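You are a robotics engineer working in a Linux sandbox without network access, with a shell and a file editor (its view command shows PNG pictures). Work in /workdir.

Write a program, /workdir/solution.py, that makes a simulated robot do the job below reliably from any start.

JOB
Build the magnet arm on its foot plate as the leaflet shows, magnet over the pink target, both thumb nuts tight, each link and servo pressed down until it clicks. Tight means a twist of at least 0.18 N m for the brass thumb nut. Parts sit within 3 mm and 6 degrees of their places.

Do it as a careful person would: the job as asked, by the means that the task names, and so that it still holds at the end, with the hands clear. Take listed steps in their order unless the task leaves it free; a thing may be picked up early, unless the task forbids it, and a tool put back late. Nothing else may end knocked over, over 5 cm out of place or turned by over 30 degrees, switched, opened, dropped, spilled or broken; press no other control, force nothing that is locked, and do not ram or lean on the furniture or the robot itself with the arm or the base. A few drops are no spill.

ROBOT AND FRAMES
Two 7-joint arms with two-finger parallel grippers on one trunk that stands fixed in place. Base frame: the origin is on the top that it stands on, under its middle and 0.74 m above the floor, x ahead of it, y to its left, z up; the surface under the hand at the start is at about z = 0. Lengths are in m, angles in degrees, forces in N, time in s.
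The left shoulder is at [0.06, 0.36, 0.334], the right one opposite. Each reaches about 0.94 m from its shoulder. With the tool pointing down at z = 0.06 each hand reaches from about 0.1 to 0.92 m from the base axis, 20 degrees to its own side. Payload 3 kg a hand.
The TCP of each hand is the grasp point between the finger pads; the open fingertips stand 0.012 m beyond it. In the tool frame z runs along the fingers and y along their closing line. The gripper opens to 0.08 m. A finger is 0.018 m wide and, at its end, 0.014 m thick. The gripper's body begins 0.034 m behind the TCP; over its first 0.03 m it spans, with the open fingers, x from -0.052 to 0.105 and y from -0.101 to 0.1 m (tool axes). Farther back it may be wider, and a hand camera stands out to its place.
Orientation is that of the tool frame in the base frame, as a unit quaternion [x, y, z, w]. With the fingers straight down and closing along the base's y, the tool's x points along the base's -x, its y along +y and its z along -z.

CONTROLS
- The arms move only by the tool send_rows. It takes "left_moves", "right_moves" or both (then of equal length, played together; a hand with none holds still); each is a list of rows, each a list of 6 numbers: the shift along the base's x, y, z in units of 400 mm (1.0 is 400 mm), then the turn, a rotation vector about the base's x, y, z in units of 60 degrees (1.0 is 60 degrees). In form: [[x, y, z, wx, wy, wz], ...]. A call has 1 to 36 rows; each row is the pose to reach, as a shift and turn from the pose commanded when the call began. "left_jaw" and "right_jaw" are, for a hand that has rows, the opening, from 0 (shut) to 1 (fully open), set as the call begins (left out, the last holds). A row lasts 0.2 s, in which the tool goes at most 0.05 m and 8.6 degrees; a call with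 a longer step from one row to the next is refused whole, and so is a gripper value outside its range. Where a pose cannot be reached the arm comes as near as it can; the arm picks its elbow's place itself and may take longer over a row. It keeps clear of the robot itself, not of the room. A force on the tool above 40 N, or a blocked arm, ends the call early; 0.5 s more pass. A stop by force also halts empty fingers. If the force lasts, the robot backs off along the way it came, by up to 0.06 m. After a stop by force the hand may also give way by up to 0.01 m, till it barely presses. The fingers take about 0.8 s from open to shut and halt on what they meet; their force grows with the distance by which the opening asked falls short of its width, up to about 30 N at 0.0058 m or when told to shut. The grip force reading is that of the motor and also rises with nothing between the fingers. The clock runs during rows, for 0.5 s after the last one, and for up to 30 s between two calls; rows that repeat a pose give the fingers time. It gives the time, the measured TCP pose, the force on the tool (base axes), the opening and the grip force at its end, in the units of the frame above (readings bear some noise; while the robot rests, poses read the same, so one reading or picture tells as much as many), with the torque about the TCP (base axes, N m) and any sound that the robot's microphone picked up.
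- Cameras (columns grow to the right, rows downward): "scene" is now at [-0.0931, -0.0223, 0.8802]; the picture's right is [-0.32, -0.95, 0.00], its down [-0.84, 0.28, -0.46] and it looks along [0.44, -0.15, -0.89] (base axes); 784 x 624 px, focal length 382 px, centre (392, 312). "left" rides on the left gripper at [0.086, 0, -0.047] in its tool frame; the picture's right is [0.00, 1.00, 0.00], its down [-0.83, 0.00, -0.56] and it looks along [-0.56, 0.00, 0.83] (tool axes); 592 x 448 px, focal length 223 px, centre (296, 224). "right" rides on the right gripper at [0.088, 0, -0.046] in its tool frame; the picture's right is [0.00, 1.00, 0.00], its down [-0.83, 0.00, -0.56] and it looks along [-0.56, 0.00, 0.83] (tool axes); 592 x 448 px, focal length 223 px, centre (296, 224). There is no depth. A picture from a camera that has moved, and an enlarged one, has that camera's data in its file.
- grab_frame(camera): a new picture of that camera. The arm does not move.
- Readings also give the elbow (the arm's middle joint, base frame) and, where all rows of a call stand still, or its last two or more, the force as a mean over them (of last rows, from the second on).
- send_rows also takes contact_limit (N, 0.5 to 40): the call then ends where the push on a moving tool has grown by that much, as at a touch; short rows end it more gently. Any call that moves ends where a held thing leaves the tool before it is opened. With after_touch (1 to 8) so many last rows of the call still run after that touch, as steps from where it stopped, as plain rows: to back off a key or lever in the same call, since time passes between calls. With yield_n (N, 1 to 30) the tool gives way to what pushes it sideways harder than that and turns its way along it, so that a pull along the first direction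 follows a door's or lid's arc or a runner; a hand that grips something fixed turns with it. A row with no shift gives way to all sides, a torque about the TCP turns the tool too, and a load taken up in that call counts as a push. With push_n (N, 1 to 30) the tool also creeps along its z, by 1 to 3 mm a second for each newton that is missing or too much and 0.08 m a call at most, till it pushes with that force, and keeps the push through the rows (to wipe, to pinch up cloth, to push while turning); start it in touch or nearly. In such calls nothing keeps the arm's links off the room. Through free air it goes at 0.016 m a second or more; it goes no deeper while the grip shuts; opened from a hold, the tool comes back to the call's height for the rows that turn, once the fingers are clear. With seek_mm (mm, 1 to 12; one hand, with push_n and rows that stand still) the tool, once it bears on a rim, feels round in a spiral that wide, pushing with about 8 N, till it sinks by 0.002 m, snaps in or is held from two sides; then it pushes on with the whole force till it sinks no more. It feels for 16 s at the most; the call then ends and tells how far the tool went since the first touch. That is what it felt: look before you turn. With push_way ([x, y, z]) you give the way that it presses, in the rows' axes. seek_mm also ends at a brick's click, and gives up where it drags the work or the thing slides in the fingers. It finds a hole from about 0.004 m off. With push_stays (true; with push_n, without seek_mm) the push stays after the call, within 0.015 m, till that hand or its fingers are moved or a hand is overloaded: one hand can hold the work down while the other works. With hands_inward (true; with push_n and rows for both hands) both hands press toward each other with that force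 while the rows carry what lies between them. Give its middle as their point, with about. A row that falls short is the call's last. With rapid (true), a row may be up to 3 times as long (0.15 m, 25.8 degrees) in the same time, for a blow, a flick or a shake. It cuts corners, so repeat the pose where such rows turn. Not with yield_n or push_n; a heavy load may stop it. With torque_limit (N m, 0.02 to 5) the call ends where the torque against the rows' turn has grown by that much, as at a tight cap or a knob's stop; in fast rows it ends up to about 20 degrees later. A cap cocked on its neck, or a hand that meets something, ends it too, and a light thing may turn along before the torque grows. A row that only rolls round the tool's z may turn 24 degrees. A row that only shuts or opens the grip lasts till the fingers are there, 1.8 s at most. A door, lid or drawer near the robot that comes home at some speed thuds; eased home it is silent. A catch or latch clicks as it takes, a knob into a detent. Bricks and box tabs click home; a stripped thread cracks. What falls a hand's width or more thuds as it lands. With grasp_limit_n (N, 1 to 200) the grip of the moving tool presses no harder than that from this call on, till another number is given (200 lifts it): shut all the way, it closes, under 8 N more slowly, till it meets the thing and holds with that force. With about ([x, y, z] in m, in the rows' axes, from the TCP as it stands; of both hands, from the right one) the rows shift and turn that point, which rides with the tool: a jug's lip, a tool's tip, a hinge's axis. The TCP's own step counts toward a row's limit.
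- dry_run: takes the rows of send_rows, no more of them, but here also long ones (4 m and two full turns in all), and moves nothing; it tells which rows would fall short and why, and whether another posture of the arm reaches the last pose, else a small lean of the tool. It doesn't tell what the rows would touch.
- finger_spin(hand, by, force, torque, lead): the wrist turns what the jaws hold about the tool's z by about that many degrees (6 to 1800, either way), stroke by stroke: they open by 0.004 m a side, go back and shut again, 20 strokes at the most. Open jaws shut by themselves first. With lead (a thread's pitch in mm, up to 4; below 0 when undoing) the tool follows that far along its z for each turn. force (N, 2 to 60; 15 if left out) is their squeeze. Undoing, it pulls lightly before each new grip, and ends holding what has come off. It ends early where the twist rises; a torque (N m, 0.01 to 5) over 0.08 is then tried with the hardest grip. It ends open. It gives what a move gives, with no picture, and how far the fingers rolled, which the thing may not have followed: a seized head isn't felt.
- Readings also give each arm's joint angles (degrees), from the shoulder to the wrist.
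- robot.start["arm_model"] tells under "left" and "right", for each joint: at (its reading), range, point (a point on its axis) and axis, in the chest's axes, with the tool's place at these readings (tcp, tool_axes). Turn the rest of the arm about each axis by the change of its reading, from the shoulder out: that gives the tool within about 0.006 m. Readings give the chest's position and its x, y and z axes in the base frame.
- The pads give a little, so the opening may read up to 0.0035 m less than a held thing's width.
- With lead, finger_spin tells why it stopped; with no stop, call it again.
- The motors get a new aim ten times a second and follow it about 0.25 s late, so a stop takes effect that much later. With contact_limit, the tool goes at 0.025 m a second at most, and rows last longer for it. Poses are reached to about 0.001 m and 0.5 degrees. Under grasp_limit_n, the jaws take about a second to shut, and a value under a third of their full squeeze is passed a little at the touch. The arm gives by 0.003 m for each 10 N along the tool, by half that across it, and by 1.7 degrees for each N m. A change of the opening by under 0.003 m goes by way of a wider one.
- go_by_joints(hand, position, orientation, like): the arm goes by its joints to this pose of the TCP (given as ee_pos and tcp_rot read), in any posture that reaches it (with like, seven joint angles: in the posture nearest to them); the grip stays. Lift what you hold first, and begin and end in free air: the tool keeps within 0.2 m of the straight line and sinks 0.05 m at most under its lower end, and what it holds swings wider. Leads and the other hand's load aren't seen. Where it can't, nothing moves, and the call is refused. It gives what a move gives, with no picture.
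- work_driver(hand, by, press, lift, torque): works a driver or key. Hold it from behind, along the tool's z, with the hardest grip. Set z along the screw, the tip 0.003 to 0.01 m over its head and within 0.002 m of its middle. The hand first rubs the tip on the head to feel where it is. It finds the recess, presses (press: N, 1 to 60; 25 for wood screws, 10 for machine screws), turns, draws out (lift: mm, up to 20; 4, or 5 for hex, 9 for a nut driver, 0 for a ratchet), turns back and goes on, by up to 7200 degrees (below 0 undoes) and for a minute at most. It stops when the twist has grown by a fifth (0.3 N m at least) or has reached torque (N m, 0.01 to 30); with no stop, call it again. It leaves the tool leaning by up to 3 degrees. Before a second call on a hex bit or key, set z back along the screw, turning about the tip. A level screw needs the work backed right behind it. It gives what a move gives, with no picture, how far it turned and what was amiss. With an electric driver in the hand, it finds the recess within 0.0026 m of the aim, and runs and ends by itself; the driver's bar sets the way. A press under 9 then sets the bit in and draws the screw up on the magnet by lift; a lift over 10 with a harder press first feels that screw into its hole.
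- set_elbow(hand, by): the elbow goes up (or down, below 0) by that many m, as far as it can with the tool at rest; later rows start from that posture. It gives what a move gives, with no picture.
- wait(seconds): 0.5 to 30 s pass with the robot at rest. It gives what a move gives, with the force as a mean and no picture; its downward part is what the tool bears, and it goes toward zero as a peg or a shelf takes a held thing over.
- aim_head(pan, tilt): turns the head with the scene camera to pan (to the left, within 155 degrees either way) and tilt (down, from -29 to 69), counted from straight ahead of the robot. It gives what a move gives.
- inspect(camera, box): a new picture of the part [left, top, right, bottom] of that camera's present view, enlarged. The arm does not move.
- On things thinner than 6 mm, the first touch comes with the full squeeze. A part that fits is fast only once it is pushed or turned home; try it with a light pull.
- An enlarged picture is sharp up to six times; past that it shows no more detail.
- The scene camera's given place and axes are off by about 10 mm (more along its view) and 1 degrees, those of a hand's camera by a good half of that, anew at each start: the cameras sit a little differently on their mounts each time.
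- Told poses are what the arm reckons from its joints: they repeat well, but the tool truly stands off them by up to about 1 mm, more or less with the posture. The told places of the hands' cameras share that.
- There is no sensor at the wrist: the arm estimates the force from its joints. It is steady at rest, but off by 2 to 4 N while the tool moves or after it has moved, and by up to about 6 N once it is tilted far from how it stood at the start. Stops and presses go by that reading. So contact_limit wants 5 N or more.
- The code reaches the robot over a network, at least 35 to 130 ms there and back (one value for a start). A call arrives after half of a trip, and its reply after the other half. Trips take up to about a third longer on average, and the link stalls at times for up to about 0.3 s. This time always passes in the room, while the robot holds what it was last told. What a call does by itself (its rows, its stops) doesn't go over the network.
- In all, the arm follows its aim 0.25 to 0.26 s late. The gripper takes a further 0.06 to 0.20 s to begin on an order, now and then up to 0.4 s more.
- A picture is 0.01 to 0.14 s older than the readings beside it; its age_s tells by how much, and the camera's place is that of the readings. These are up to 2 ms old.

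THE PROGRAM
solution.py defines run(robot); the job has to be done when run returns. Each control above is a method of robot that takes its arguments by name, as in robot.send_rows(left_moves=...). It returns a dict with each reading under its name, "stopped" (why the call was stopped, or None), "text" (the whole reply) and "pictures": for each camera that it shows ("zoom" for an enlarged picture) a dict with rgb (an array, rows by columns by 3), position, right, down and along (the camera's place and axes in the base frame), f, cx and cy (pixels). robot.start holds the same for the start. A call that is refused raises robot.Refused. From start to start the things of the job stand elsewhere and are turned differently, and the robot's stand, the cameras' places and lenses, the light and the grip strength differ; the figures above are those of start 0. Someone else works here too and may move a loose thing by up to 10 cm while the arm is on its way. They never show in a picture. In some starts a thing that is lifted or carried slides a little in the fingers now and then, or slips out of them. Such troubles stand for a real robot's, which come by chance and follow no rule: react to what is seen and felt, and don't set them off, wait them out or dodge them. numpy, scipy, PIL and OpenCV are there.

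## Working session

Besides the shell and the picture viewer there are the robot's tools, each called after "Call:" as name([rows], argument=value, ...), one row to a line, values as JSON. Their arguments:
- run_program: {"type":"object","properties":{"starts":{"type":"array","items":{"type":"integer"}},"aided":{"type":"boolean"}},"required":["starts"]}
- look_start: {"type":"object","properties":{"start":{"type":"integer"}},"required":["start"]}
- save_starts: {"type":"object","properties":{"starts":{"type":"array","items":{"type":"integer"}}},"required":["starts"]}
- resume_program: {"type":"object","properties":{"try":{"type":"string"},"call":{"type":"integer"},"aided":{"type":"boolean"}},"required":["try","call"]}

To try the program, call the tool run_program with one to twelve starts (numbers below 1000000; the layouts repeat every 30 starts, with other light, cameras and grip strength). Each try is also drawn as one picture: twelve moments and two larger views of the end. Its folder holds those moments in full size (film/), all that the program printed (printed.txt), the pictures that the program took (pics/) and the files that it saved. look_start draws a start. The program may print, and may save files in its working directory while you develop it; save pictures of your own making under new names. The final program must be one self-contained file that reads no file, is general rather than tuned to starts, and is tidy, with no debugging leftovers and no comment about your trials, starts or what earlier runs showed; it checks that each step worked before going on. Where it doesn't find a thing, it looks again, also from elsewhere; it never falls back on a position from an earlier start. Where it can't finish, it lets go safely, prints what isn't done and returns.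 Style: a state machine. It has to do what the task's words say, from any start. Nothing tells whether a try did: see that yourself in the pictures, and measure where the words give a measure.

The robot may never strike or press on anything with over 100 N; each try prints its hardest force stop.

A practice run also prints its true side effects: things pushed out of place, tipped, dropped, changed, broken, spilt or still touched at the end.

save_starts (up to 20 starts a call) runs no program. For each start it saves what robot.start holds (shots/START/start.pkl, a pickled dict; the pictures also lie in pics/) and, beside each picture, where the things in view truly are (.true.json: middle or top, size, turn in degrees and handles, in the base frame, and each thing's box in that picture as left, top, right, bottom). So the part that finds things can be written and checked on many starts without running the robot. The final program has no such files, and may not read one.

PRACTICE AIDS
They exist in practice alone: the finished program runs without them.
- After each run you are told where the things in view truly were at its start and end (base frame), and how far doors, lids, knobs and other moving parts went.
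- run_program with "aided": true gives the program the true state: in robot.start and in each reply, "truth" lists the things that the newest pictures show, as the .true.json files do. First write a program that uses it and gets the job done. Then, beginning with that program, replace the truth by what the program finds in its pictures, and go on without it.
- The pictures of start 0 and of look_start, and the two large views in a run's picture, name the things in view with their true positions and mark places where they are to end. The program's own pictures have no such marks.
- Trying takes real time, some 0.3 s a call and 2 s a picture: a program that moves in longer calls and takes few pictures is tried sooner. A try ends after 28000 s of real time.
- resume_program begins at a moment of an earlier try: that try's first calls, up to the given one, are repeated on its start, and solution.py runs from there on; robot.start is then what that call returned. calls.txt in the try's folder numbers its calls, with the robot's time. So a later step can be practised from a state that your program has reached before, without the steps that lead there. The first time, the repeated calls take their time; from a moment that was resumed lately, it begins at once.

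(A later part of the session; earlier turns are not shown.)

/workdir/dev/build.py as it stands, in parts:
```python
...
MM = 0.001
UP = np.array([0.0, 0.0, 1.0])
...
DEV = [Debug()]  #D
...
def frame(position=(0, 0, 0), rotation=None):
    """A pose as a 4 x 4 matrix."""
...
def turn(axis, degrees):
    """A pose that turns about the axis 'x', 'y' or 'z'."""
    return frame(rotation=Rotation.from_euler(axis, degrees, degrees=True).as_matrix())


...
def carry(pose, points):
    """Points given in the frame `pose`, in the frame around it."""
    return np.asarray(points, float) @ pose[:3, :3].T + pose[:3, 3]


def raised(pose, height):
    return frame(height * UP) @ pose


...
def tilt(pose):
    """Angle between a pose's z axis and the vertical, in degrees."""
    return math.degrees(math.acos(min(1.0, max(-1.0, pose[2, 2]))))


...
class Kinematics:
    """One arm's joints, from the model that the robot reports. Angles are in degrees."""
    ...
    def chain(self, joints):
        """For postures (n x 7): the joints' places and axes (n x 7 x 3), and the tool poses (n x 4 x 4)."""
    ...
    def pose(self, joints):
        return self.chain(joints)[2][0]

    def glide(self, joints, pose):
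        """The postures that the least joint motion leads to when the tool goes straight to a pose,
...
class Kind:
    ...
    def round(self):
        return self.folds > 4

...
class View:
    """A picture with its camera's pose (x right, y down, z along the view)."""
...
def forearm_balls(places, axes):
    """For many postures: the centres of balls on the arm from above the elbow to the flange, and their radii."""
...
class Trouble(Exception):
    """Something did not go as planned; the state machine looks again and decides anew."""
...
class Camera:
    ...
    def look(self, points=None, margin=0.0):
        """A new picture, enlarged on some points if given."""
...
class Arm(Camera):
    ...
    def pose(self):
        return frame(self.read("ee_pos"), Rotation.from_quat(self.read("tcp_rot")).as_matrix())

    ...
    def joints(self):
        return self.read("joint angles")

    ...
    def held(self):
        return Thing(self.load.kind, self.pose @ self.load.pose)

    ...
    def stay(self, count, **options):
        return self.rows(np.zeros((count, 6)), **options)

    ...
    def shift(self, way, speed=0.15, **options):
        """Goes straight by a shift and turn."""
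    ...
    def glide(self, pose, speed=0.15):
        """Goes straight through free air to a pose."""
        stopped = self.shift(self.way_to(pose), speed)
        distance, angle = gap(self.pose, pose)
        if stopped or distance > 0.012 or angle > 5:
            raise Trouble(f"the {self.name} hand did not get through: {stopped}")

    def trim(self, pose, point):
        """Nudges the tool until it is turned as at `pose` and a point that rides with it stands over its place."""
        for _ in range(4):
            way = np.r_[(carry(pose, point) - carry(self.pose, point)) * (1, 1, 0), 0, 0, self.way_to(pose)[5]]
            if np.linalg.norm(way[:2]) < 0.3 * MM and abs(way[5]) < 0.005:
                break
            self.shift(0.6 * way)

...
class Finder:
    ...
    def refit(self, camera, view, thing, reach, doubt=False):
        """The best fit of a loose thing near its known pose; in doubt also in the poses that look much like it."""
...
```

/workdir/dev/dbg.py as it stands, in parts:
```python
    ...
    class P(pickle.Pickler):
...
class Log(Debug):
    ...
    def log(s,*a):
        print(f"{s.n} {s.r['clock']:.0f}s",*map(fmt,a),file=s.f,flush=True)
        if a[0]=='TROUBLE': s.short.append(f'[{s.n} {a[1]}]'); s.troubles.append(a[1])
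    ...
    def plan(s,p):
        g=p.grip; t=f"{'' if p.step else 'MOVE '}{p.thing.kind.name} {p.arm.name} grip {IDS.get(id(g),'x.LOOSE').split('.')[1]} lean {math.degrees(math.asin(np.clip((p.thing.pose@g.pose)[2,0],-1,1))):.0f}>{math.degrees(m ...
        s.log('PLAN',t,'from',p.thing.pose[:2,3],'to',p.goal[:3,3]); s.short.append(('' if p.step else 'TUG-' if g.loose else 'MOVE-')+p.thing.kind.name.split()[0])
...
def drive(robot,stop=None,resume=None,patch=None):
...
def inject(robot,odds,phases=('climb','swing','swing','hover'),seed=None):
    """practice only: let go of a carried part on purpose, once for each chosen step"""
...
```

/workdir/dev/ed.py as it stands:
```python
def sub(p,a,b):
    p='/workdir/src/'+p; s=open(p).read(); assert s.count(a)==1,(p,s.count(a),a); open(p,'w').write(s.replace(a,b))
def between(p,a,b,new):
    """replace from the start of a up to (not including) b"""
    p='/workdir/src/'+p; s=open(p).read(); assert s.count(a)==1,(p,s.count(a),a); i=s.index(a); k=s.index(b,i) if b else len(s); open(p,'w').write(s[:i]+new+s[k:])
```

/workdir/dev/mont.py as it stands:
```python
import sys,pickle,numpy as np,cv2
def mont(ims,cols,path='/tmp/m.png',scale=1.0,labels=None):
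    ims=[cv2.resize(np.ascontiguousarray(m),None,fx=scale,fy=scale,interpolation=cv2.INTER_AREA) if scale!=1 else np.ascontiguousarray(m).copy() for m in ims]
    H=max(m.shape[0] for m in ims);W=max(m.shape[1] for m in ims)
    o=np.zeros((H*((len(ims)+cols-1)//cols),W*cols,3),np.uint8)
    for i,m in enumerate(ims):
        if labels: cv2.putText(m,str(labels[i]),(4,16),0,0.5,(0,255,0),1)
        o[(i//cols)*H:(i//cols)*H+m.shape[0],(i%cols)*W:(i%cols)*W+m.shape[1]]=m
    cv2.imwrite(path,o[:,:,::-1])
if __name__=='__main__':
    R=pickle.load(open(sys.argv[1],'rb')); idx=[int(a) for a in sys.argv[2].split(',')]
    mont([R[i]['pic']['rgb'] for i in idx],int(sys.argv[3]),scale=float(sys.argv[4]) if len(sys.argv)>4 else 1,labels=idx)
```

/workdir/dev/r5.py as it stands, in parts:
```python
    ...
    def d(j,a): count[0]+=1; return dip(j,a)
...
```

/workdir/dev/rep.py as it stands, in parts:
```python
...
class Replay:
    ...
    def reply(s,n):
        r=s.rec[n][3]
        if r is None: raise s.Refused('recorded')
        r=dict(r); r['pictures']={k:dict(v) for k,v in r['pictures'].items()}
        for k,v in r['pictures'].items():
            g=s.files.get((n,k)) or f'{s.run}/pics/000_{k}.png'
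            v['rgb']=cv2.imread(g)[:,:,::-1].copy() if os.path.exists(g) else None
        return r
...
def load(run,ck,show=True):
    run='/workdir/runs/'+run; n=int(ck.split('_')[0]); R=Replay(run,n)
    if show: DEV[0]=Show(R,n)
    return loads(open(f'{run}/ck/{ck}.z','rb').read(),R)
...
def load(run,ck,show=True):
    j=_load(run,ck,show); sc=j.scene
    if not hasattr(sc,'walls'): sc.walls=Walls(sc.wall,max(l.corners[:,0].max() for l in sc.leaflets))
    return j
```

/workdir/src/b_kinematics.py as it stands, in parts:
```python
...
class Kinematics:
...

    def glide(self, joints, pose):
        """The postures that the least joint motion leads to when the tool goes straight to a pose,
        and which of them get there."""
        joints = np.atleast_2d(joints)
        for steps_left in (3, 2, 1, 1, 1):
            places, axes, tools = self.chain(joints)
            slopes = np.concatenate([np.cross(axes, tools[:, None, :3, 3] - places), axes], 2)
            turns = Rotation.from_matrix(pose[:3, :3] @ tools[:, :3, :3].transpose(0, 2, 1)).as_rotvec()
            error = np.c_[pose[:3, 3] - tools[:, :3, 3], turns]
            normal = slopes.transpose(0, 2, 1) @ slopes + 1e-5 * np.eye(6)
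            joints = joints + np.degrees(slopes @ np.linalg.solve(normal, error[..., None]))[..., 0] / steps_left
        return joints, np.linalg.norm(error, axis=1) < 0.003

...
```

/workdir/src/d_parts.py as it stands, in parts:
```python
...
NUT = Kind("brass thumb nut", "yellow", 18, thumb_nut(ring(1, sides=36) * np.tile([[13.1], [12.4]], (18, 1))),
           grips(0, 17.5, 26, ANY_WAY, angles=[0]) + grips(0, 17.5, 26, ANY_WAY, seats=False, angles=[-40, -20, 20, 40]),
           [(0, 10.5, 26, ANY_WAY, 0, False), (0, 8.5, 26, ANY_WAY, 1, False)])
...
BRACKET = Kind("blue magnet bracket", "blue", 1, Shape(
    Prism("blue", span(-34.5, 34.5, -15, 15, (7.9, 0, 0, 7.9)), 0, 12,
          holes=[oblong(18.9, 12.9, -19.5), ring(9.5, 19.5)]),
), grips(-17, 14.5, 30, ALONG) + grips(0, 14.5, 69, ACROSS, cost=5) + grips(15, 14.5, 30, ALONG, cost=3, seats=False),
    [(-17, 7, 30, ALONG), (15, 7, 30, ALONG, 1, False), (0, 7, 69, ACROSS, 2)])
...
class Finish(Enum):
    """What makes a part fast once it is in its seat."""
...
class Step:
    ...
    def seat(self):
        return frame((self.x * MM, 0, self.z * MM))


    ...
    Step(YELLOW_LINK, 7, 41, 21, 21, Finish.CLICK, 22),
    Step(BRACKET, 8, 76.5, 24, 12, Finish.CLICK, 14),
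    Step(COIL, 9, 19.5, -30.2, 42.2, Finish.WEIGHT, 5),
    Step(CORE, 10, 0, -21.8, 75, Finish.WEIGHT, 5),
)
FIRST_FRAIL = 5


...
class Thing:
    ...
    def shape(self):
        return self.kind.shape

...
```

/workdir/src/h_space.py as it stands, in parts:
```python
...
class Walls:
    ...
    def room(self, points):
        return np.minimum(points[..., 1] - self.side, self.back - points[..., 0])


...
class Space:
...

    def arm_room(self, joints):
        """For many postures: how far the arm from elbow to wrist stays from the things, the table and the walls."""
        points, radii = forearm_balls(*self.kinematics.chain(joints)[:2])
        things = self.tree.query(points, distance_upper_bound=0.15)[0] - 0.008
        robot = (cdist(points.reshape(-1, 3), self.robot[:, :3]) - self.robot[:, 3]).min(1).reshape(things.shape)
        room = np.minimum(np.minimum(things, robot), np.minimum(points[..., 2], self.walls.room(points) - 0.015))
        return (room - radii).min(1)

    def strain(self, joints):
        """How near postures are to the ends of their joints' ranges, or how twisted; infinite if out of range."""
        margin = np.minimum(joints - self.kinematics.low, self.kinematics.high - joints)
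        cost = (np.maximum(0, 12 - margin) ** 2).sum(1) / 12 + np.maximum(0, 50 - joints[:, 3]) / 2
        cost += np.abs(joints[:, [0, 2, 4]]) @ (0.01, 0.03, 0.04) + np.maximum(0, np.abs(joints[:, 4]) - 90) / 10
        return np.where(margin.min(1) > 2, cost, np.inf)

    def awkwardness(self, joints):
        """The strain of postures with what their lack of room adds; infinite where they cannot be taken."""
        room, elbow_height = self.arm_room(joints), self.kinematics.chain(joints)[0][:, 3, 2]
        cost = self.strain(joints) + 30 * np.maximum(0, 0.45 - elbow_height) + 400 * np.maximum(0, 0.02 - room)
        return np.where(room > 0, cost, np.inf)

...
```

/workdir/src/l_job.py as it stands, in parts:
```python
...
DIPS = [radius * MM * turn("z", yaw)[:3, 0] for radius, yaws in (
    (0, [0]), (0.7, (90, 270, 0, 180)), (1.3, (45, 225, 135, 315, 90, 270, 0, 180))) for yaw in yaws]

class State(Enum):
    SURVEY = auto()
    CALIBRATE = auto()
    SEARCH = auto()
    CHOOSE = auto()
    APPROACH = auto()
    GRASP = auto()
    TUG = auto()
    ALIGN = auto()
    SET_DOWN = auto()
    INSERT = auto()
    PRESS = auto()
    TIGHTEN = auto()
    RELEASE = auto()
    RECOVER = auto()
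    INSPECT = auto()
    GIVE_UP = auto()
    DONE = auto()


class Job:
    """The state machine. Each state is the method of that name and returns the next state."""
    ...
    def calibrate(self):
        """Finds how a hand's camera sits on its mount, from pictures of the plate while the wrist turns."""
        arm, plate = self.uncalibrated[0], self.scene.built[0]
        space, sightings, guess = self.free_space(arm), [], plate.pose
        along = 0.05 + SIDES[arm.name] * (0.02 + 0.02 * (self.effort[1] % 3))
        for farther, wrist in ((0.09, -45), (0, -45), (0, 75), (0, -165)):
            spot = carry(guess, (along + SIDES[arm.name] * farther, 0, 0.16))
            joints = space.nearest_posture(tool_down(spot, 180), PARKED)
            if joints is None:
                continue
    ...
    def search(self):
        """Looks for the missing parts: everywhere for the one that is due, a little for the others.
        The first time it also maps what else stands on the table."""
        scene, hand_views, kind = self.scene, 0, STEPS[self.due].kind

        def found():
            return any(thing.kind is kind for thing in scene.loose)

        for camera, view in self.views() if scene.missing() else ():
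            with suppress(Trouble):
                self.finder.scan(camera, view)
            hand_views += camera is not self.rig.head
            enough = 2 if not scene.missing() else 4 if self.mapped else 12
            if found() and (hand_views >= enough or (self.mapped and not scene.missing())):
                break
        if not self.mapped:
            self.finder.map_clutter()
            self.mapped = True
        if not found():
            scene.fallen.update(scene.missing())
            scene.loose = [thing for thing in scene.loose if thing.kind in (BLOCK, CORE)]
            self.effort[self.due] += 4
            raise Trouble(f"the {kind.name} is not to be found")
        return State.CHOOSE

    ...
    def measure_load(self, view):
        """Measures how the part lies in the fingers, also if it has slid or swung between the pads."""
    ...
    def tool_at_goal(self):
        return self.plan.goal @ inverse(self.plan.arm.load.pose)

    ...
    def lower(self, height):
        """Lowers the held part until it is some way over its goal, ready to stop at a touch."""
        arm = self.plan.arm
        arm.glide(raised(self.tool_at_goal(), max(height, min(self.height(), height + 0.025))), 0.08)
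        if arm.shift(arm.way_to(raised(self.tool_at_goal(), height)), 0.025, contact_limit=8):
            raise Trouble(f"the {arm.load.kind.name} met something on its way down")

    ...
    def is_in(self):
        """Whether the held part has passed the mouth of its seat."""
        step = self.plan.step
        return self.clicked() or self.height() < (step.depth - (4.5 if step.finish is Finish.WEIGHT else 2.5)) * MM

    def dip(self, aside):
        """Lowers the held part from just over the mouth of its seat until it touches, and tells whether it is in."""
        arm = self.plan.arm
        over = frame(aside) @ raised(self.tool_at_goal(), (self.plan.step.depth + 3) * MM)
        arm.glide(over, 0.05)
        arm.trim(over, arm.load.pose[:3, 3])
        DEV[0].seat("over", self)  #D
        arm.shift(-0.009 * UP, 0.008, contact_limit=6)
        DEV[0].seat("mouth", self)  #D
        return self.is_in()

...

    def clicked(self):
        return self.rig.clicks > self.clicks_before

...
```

```bash
cd /workdir/dev; cat > _a.py <<'E'
from rep import *
rows=[]; mins=[]
for run in sorted(glob.glob('/workdir/runs/031_*')+glob.glob('/workdir/runs/02[56]_*')+['/workdir/runs/034_start100']):
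    if not os.path.exists(run+'/rec.pkl'): continue
    f=open(run+'/rec.pkl','rb'); rec=[]
    try:
        while True: rec.append(pickle.load(f))
    except EOFError: pass
    st=rec[0][3]
    if 'arm_model' not in st: st=S
    S=st
    chest=frame(st["chest position"], np.array(st["chest axes"]).T); K={h:Kinematics(st['arm_model'][h],chest) for h in SIDES}
    m=[l for l in open(run+'/log.txt') if 'landmarks' in l]
    wall=float(m[-1].split(']] ')[-1].split()[0]) if m else -.582
    prev=st; least=1
    for n,c,a,r in rec[1:]:
        if not r or 'clock' not in r: continue
        q=np.array(r['right_joint angles']); P,rad=forearm_balls(*K['right'].chain(q[None])[:2]); least=min(least,(P[0,:,1]-rad-wall).min())
        if c=='send_rows':
            for h in SIDES:
                if h+'_moves' in a and math.dist(r[h+'_ee_pos'],prev[h+'_ee_pos'])>.03:
                    q0=np.array(prev[h+'_joint angles']); q1=np.array(r[h+'_joint angles']); T=K[h].pose(q1); g=K[h].glide(q0,T)[0]
                    e=K[h].chain(q1[None])[0][0,3]-K[h].chain(g)[0][0,3]
                    rows.append((np.linalg.norm(e),math.dist(r[h+'_ee_pos'],prev[h+'_ee_pos']),h,e,q0,q1-g[0]))
        prev=r
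    mins.append((run[-9:],wall,round(least*1000)))
print(mins); print(len(rows),np.percentile([r[0] for r in rows],[50,90,97,99,100])*1000); print(K['right'].low,K['right'].high)
for r in sorted(rows,key=lambda r:-r[0])[:25]: print(round(r[0]*1000),round(r[1]*1000),r[2][0],np.round(r[3]*1000),np.round(r[4]),np.round(r[5]))
pickle.dump(rows,open('/tmp/rows.pkl','wb'))
E
export OMP_NUM_THREADS=1 OPENBLAS_NUM_THREADS=1; python -B _a.py
```

```text
[('5_start31', -0.584, 26), ('5_start32', -0.586, 40), ('5_start35', -0.682, 88), ('5_start36', -0.584, 19), ('5_start39', -0.78, 56), ('5_start40', -0.582, 29), ('5_start41', -0.78, 148), ('5_start46', -0.582, 36), ('6_start60', -0.782, 51), ('6_start61', -0.582, 67), ('6_start62', -0.582, 31), ('6_start63', -0.532, 11), ('6_start64', -0.584, 20), ('6_start67', -0.586, 71), ('6_start68', -0.584, 36), ('6_start72', -0.584, 43), ('_start100', -0.582, 19), ('_start103', -0.532, 11), ('_start106', -0.584, 40), ('_start109', -0.588, 51), ('1_start90', -0.78, 79), ('1_start91', -0.582, 66), ('1_start93', -0.532, 17), ('1_start94', -0.584, 14), ('1_start97', -0.582, 46), ('1_start98', -0.584, -1), ('_start100', -0.582, -3)]
1659 [  0.37   1.98   4.88  13.2  169.91]
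[-164.  -99. -164.    6. -164.  -33. -209.] [164.  99. 164. 174. 164. 179. 119.]
170 350 l [-135.   -7.  103.] [-18.  66. 146. 140. -25. 114.  25.] [-10. -28.  18.   3.  23. -24. -15.]
44 120 l [-22. -33.  19.] [  51.    8.  -18.  164.  147.   16. -162.] [ -8.   7.   6.  -3.  12.   7. -12.]
31 47 r [  7. -30.  -5.] [  13.  -72.  -11.  162.  -10.   90. -200.] [ 6. -1. -3. -0. -3.  1.  4.]
31 47 r [  7. -30.  -5.] [  13.  -72.  -10.  162.  -10.   90. -200.] [ 6. -1. -3. -0. -3.  1.  4.]
30 46 r [  6. -29.  -5.] [  13.  -72.  -10.  162.  -10.   90. -201.] [ 5. -1. -3. -0. -3.  1.  4.]
30 47 r [  6. -29.  -5.] [  13.  -72.  -11.  162.  -10.   90. -201.] [ 5. -1. -3. -0. -3.  1.  4.]
28 47 r [  6. -27.  -5.] [  13.  -72.  -10.  162.  -10.   90. -200.] [ 5. -1. -3. -0. -3.  1.  4.]
27 47 r [  6. -26.  -4.] [  13.  -72.  -11.  162.  -10.   90. -200.] [ 5. -1. -3. -0. -2.  1.  4.]
24 220 r [-11.  21.   1.] [  32.    7.    2.  168.   32.   19. -168.] [-6.  0.  7. -0.  4.  1. -4.]
24 220 r [-11.  21.   1.] [  34.    7.    2.  168.   32.   19. -168.] [-6.  0.  7. -0.  4.  1. -4.]
20 220 l [17. 11.  2.] [ 48.  14.   7. 158. -12.   9.  27.] [ 8.  1. -8.  0. -4. -0.  3.]
19 120 l [18.  5.  3.] [  28.   20.   44.  149.    0.   22. -114.] [ 8.  3. -8.  0. -4. -2.  3.]
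19 170 r [ -4.  15. -11.] [ 85.  44. -63. 149.  -9.  36. -54.] [-1.  3.  2.  0.  4. -1. -3.]
17 31 l [-17.  -4.  -0.] [ 76.  21.   1. 142.   1.  17. 108.] [ 6.  0. -5. -0.  9.  0. -7.]
17 221 r [  8. -15.   2.] [  6.  22.  18. 146. -24.  15.  57.] [ 10.   2. -10.   0.  -4.  -1.   3.]
14 281 r [11.  6. -7.] [  -6.   37.   98.  142.  -48.   54. -113.] [ 3.  2. -1. -0. -2.  1.  2.]
14 220 l [11.  8.  1.] [ 50.  14.   5. 159. -11.   7.  26.] [ 5.  1. -5.  0. -3. -0.  2.]
13 170 l [-12.  -4.   1.] [ 78.  14.  -5. 160.  14.   7. 100.] [-5.  1.  6.  0.  3. -0. -2.]
12 32 l [-11.  -4.  -0.] [ 71.  12.  -1. 161.   4.   8. 107.] [ 4.  0. -2. -0. 11.  0. -8.]
11 171 l [ 5. 10.  0.] [ 25.  11.   1. 166.  -4.   3.  99.] [ 4.  0. -4.  0. -3. -0.  2.]
11 350 r [ 8. -0. -6.] [ -12.   41.  127.  112.  -32.   95. -119.] [-0.  2.  0. -0. -2.  1.  1.]
9 220 l [6. 7. 0.] [ 37.   0.   4. 169.   2.  10.  10.] [ 2.  0. -2.  0. -2. -0.  1.]
8 50 l [-4. -8.  0.] [ 19.   5.   7. 154.  -1.  21.  57.] [ 5. -0. -4.  0.  5. -0. -3.]
8 33 r [ 0. -8. -0.] [  -2.    9.    3.  152.   -1.   18. -203.] [-5.  0.  4. -0. -5.  0.  3.]
8 41 r [-2. -8.  0.] [ -8.   7.  -8. 143.   7.  75.   4.] [-6. -0.  6.  0. -1. -0.  1.]
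```

```bash
cd /workdir/dev; cat > _a.py <<'E'
from rep import *
for run,wall in (('031_start98',-.584),('031_start103',-.532),('026_start63',-.532),('031_start94',-.584)):
    R=Replay('/workdir/runs/'+run,0); st=R.rec[0][3]
    chest=frame(st["chest position"], np.array(st["chest axes"]).T); K=Kinematics(st['arm_model']['right'],chest); out=[]
    for n,c,a,r in R.rec.values():
        if not r or 'clock' not in r or c not in('send_rows','go_by_joints'): continue
        q=np.array(r['right_joint angles']); P,rad=forearm_balls(*K.chain(q[None])[:2]); d=(P[0,:,1]-rad-wall)
        if d.min()<.015: out.append((n,c,round(d.min()*1000),d.argmin(),np.round(q),np.round(a.get('like',[0])),r['stopped']))
    print(run); [print('  ',*o) for o in out[:8]]
E
export OMP_NUM_THREADS=1 OPENBLAS_NUM_THREADS=1; python -B _a.py; grep -l blocked ../runs/02[4-9]*/log.txt ../runs/03*/log.txt
```

```text
031_start98
   812 send_rows -1 9 [-49.  19.  27. 164. -86. -12.  59.] [0] None
   878 send_rows 5 9 [-50.  21.  40. 160. -55.   1.  47.] [0] None
   881 send_rows 5 9 [-50.  21.  40. 160. -55.   1.  47.] [0] None
031_start103
   611 send_rows 11 0 [ -36.   26.   96.  128.  -31.   59. -193.] [0] None
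   613 send_rows 11 0 [ -36.   26.   96.  128.  -31.   59. -193.] [0] None
026_start63
   162 send_rows 14 9 [-14.  30.  15. 118. -19.  58.  -9.] [0] None
   163 send_rows 11 9 [-14.  33.  14. 117. -20.  56.  -8.] [0] None
   164 send_rows 12 9 [-13.  34.  14. 117. -21.  55.  -8.] [0] stopped in row 4 (right hand): the force on the tool changed by as much as was asked; the commanded pose now lies on the row's line, as far along as the tool got
   165 send_rows 13 9 [-13.  34.  14. 117. -21.  55.  -8.] [0] None
031_start94
   1 send_rows 14 10 [-20. -33.   2. 154.   1.  59. -19.] [0] None
   2 send_rows 14 10 [-20. -36.   1. 145.   1.  72. -19.] [0] None
   3 go_by_joints 14 10 [-20. -36.   1. 145.   1.  72. -19.] [ 19. -13.   2.  93.  -0. 100.  21.] None
   4 go_by_joints 14 10 [-20. -36.   1. 145.   1.  72. -19.] [  0. -28.   0.  80.   0. 128.   0.] None
../runs/034_start100/log.txt
```

```bash
cd /workdir/dev; cat > /tmp/e.py <<'E'
from ed import *
between('h_space.py','    def arm_room(self','    def awkwardness','''    def arm_room(self, joints):
        """For many postures: how far the arm from elbow to wrist stays from the things, the table and the walls.
        Where a joint is near the end of its range, the robot lets the elbow wander."""
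        points, radii = forearm_balls(*self.kinematics.chain(joints)[:2])
        things = self.tree.query(points, distance_upper_bound=0.15)[0] - 0.008
        robot = (cdist(points.reshape(-1, 3), self.robot[:, :3]) - self.robot[:, 3]).min(1).reshape(things.shape)
        wander = 2 * MM * np.maximum(0, 20 - self.kinematics.margins(joints).min(1, keepdims=True))
        walls = self.walls.room(points) - 0.015 - wander
        return (np.min([things, robot, points[..., 2], walls], 0) - radii).min(1)

    def strain(self, joints):
        """How near postures are to the ends of their joints' ranges, or how twisted; infinite if out of range."""
        margin = self.kinematics.margins(joints)
        cost = (np.maximum(0, 12 - margin) ** 2).sum(1) / 12 + np.maximum(0, 50 - joints[:, 3]) / 2
        cost += np.abs(joints[:, [0, 2, 4]]) @ (0.01, 0.03, 0.04) + np.maximum(0, np.abs(joints[:, 4]) - 90) / 10
        return np.where(margin.min(1) > 2, cost, np.inf)

''')
sub('b_kinematics.py','''    def glide(self, joints, pose):''','''    def margins(self, joints):
        """How far the joints of some postures are from the ends of their ranges."""
        return np.minimum(joints - self.low, self.high - joints)

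    def glide(self, joints, pose):''')
between('l_job.py','    def dip(self','    def clicked','''    def dip(self, aside, **feeling):
        """Lowers the held part from just over the mouth of its seat, pushes lightly if it bears on the rim,
        and tells whether it is in."""
        arm, step = self.plan.arm, self.plan.step
        over = frame(aside) @ raised(self.tool_at_goal(), (step.depth + 3) * MM)
        arm.glide(over, 0.05)
        arm.trim(over, arm.load.pose[:3, 3])
        DEV[0].seat("over", self)  #D
        arm.shift(-0.009 * UP, 0.008, contact_limit=6)
        DEV[0].seat("mouth", self)  #D
        if not self.is_in() and step.finish is not Finish.WEIGHT:
            arm.stay(2 if feeling else 6, push_n=8, push_way=[0, 0, -1], **feeling)
            DEV[0].seat("seek", self)  #D
        return self.is_in()

    def insert(self):
        """Brings the part into the mouth of its seat. The hand may feel round on the rim for the way in, except at
        the end of the overhang: that would be dragged off, so the part is dipped at one place after another."""
        arm, step = self.plan.arm, self.plan.step
        arm.glide(raised(self.tool_at_goal(), self.plan.hover), 0.1)
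        self.lower((step.depth + 8) * MM)
        self.measure_load(arm.look(arm.held.corners, 0.008))
        self.clicks_before = self.rig.clicks
        if not (self.dip(DIPS[0], seek_mm=3) if self.due < FIRST_AT_END else any(map(self.dip, DIPS))):
            raise Trouble(f"the {step.kind.name} does not find its way in")
        return self.fastening

''')
between('l_job.py','DIPS = ','\n\n\nclass State','''DIPS = MM * np.array([(0, 0, 0), (0, -1, 0), (0, 1, 0), (1, 0, 0), (-1, 0, 0), *product((-1.4, 1.4), (-1.4, 1.4), [0])])''')
sub('d_parts.py','FIRST_FRAIL = 5\n','FIRST_FRAIL, FIRST_AT_END = 5, 9\n')
sub('d_parts.py','12, Finish.CLICK, 14)','12, Finish.CLICK, 12)')
sub('d_parts.py','42.2, Finish.WEIGHT, 5)','42.2, Finish.WEIGHT)')
sub('d_parts.py','75, Finish.WEIGHT, 5)','75, Finish.WEIGHT)')
sub('l_job.py','self.effort[self.due] += 4','self.effort[self.due] += 6')
E
python -B - < /tmp/e.py
cat > r3.py <<'E'
def run(robot):
    inject(robot,{0:.14,10:.25,11:.4})
    insert=Job.insert; r=np.random.default_rng(int(robot.start['pictures']['left']['rgb'][::9,::9].sum()))
    def ins(j):
        if j.plan.step.kind is BRACKET and j.tries==1:
            b=r.uniform(.5,1.8)*MM*turn('z',r.uniform(0,360))[:3,0]; j.plan.goal=frame(b)@j.plan.goal; DEV[0].log('BIAS',b*1000)
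        return insert(j)
    Job.insert=ins
    drive(robot,stop=lambda job,state: (state is State.RECOVER and job.effort[job.due]>12) or DEV[0].r['clock']>1500)
E
cd ..; sh dev/mk2.sh dev/r3.py; cd dev; export OMP_NUM_THREADS=1 OPENBLAS_NUM_THREADS=1; timeout 200 python -B p1.py 1 3; cat > _a.py <<'E'
from rep import *
j=load('031_start91','245_APPROACH',True)
R=j.rig.robot; R.n=249; arm=j.plan.arm
j.rig.readings=R.reply(249) if 'clock' in R.rec[249][3] else R.reply(248)
v=View(R.reply(250)['pictures']['zoom'],arm.correction)
f=j.finder.refit(arm,v,j.plan.thing,.006,True); print(f.score,tilt(f.pose),carry(f.pose,NUT.shape.middle))
for n in (255,268,290,307):
    a=j.rig.arms[n>255]; v=View(R.reply(n)['pictures']['zoom'],a.correction); j.rig.readings=R.reply(n) if 'clock' in R.rec[n][3] else j.rig.readings
    th=Thing(NUT,frame((0,0,0) if n<280 else (.032,-.061,0))@j.plan.thing.pose)
    f=j.finder.refit(a,v,th,.006,True); print(n,f.score,tilt(f.pose),carry(f.pose,NUT.shape.middle))
E
python -B _a.py
```

```text
1 36s hops 65 MOVEelbo:r1 base:r2 bras:r6 MOVEbras:l13/20 bras:r2 grey:r16 shou:r8/15 red:l3 elbo:r4 yell:l4 blue:l15/15 red:r11 stee:l7
3 33s hops 59 base:l11 bras:r4 bras:l4 grey:l6/15 shou:r3 red:l6 elbo:l2 MOVEyell:r11/15 yell:r7 blue:r3 red:r9 stee:l8
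0.6080626193108315 179.9687558196396 [ 0.33 -0.17  0.01]
255 0.7669118498605613 179.9170665968555 [ 0.33 -0.17  0.01]
268 0.7409392124664211 179.86274775325955 [ 0.33 -0.17  0.01]
290 0.6298135559690596 179.85905373764476 [ 0.36 -0.23  0.01]
307 0.629329319017463 179.94335782239148 [ 0.36 -0.23  0.01]
```

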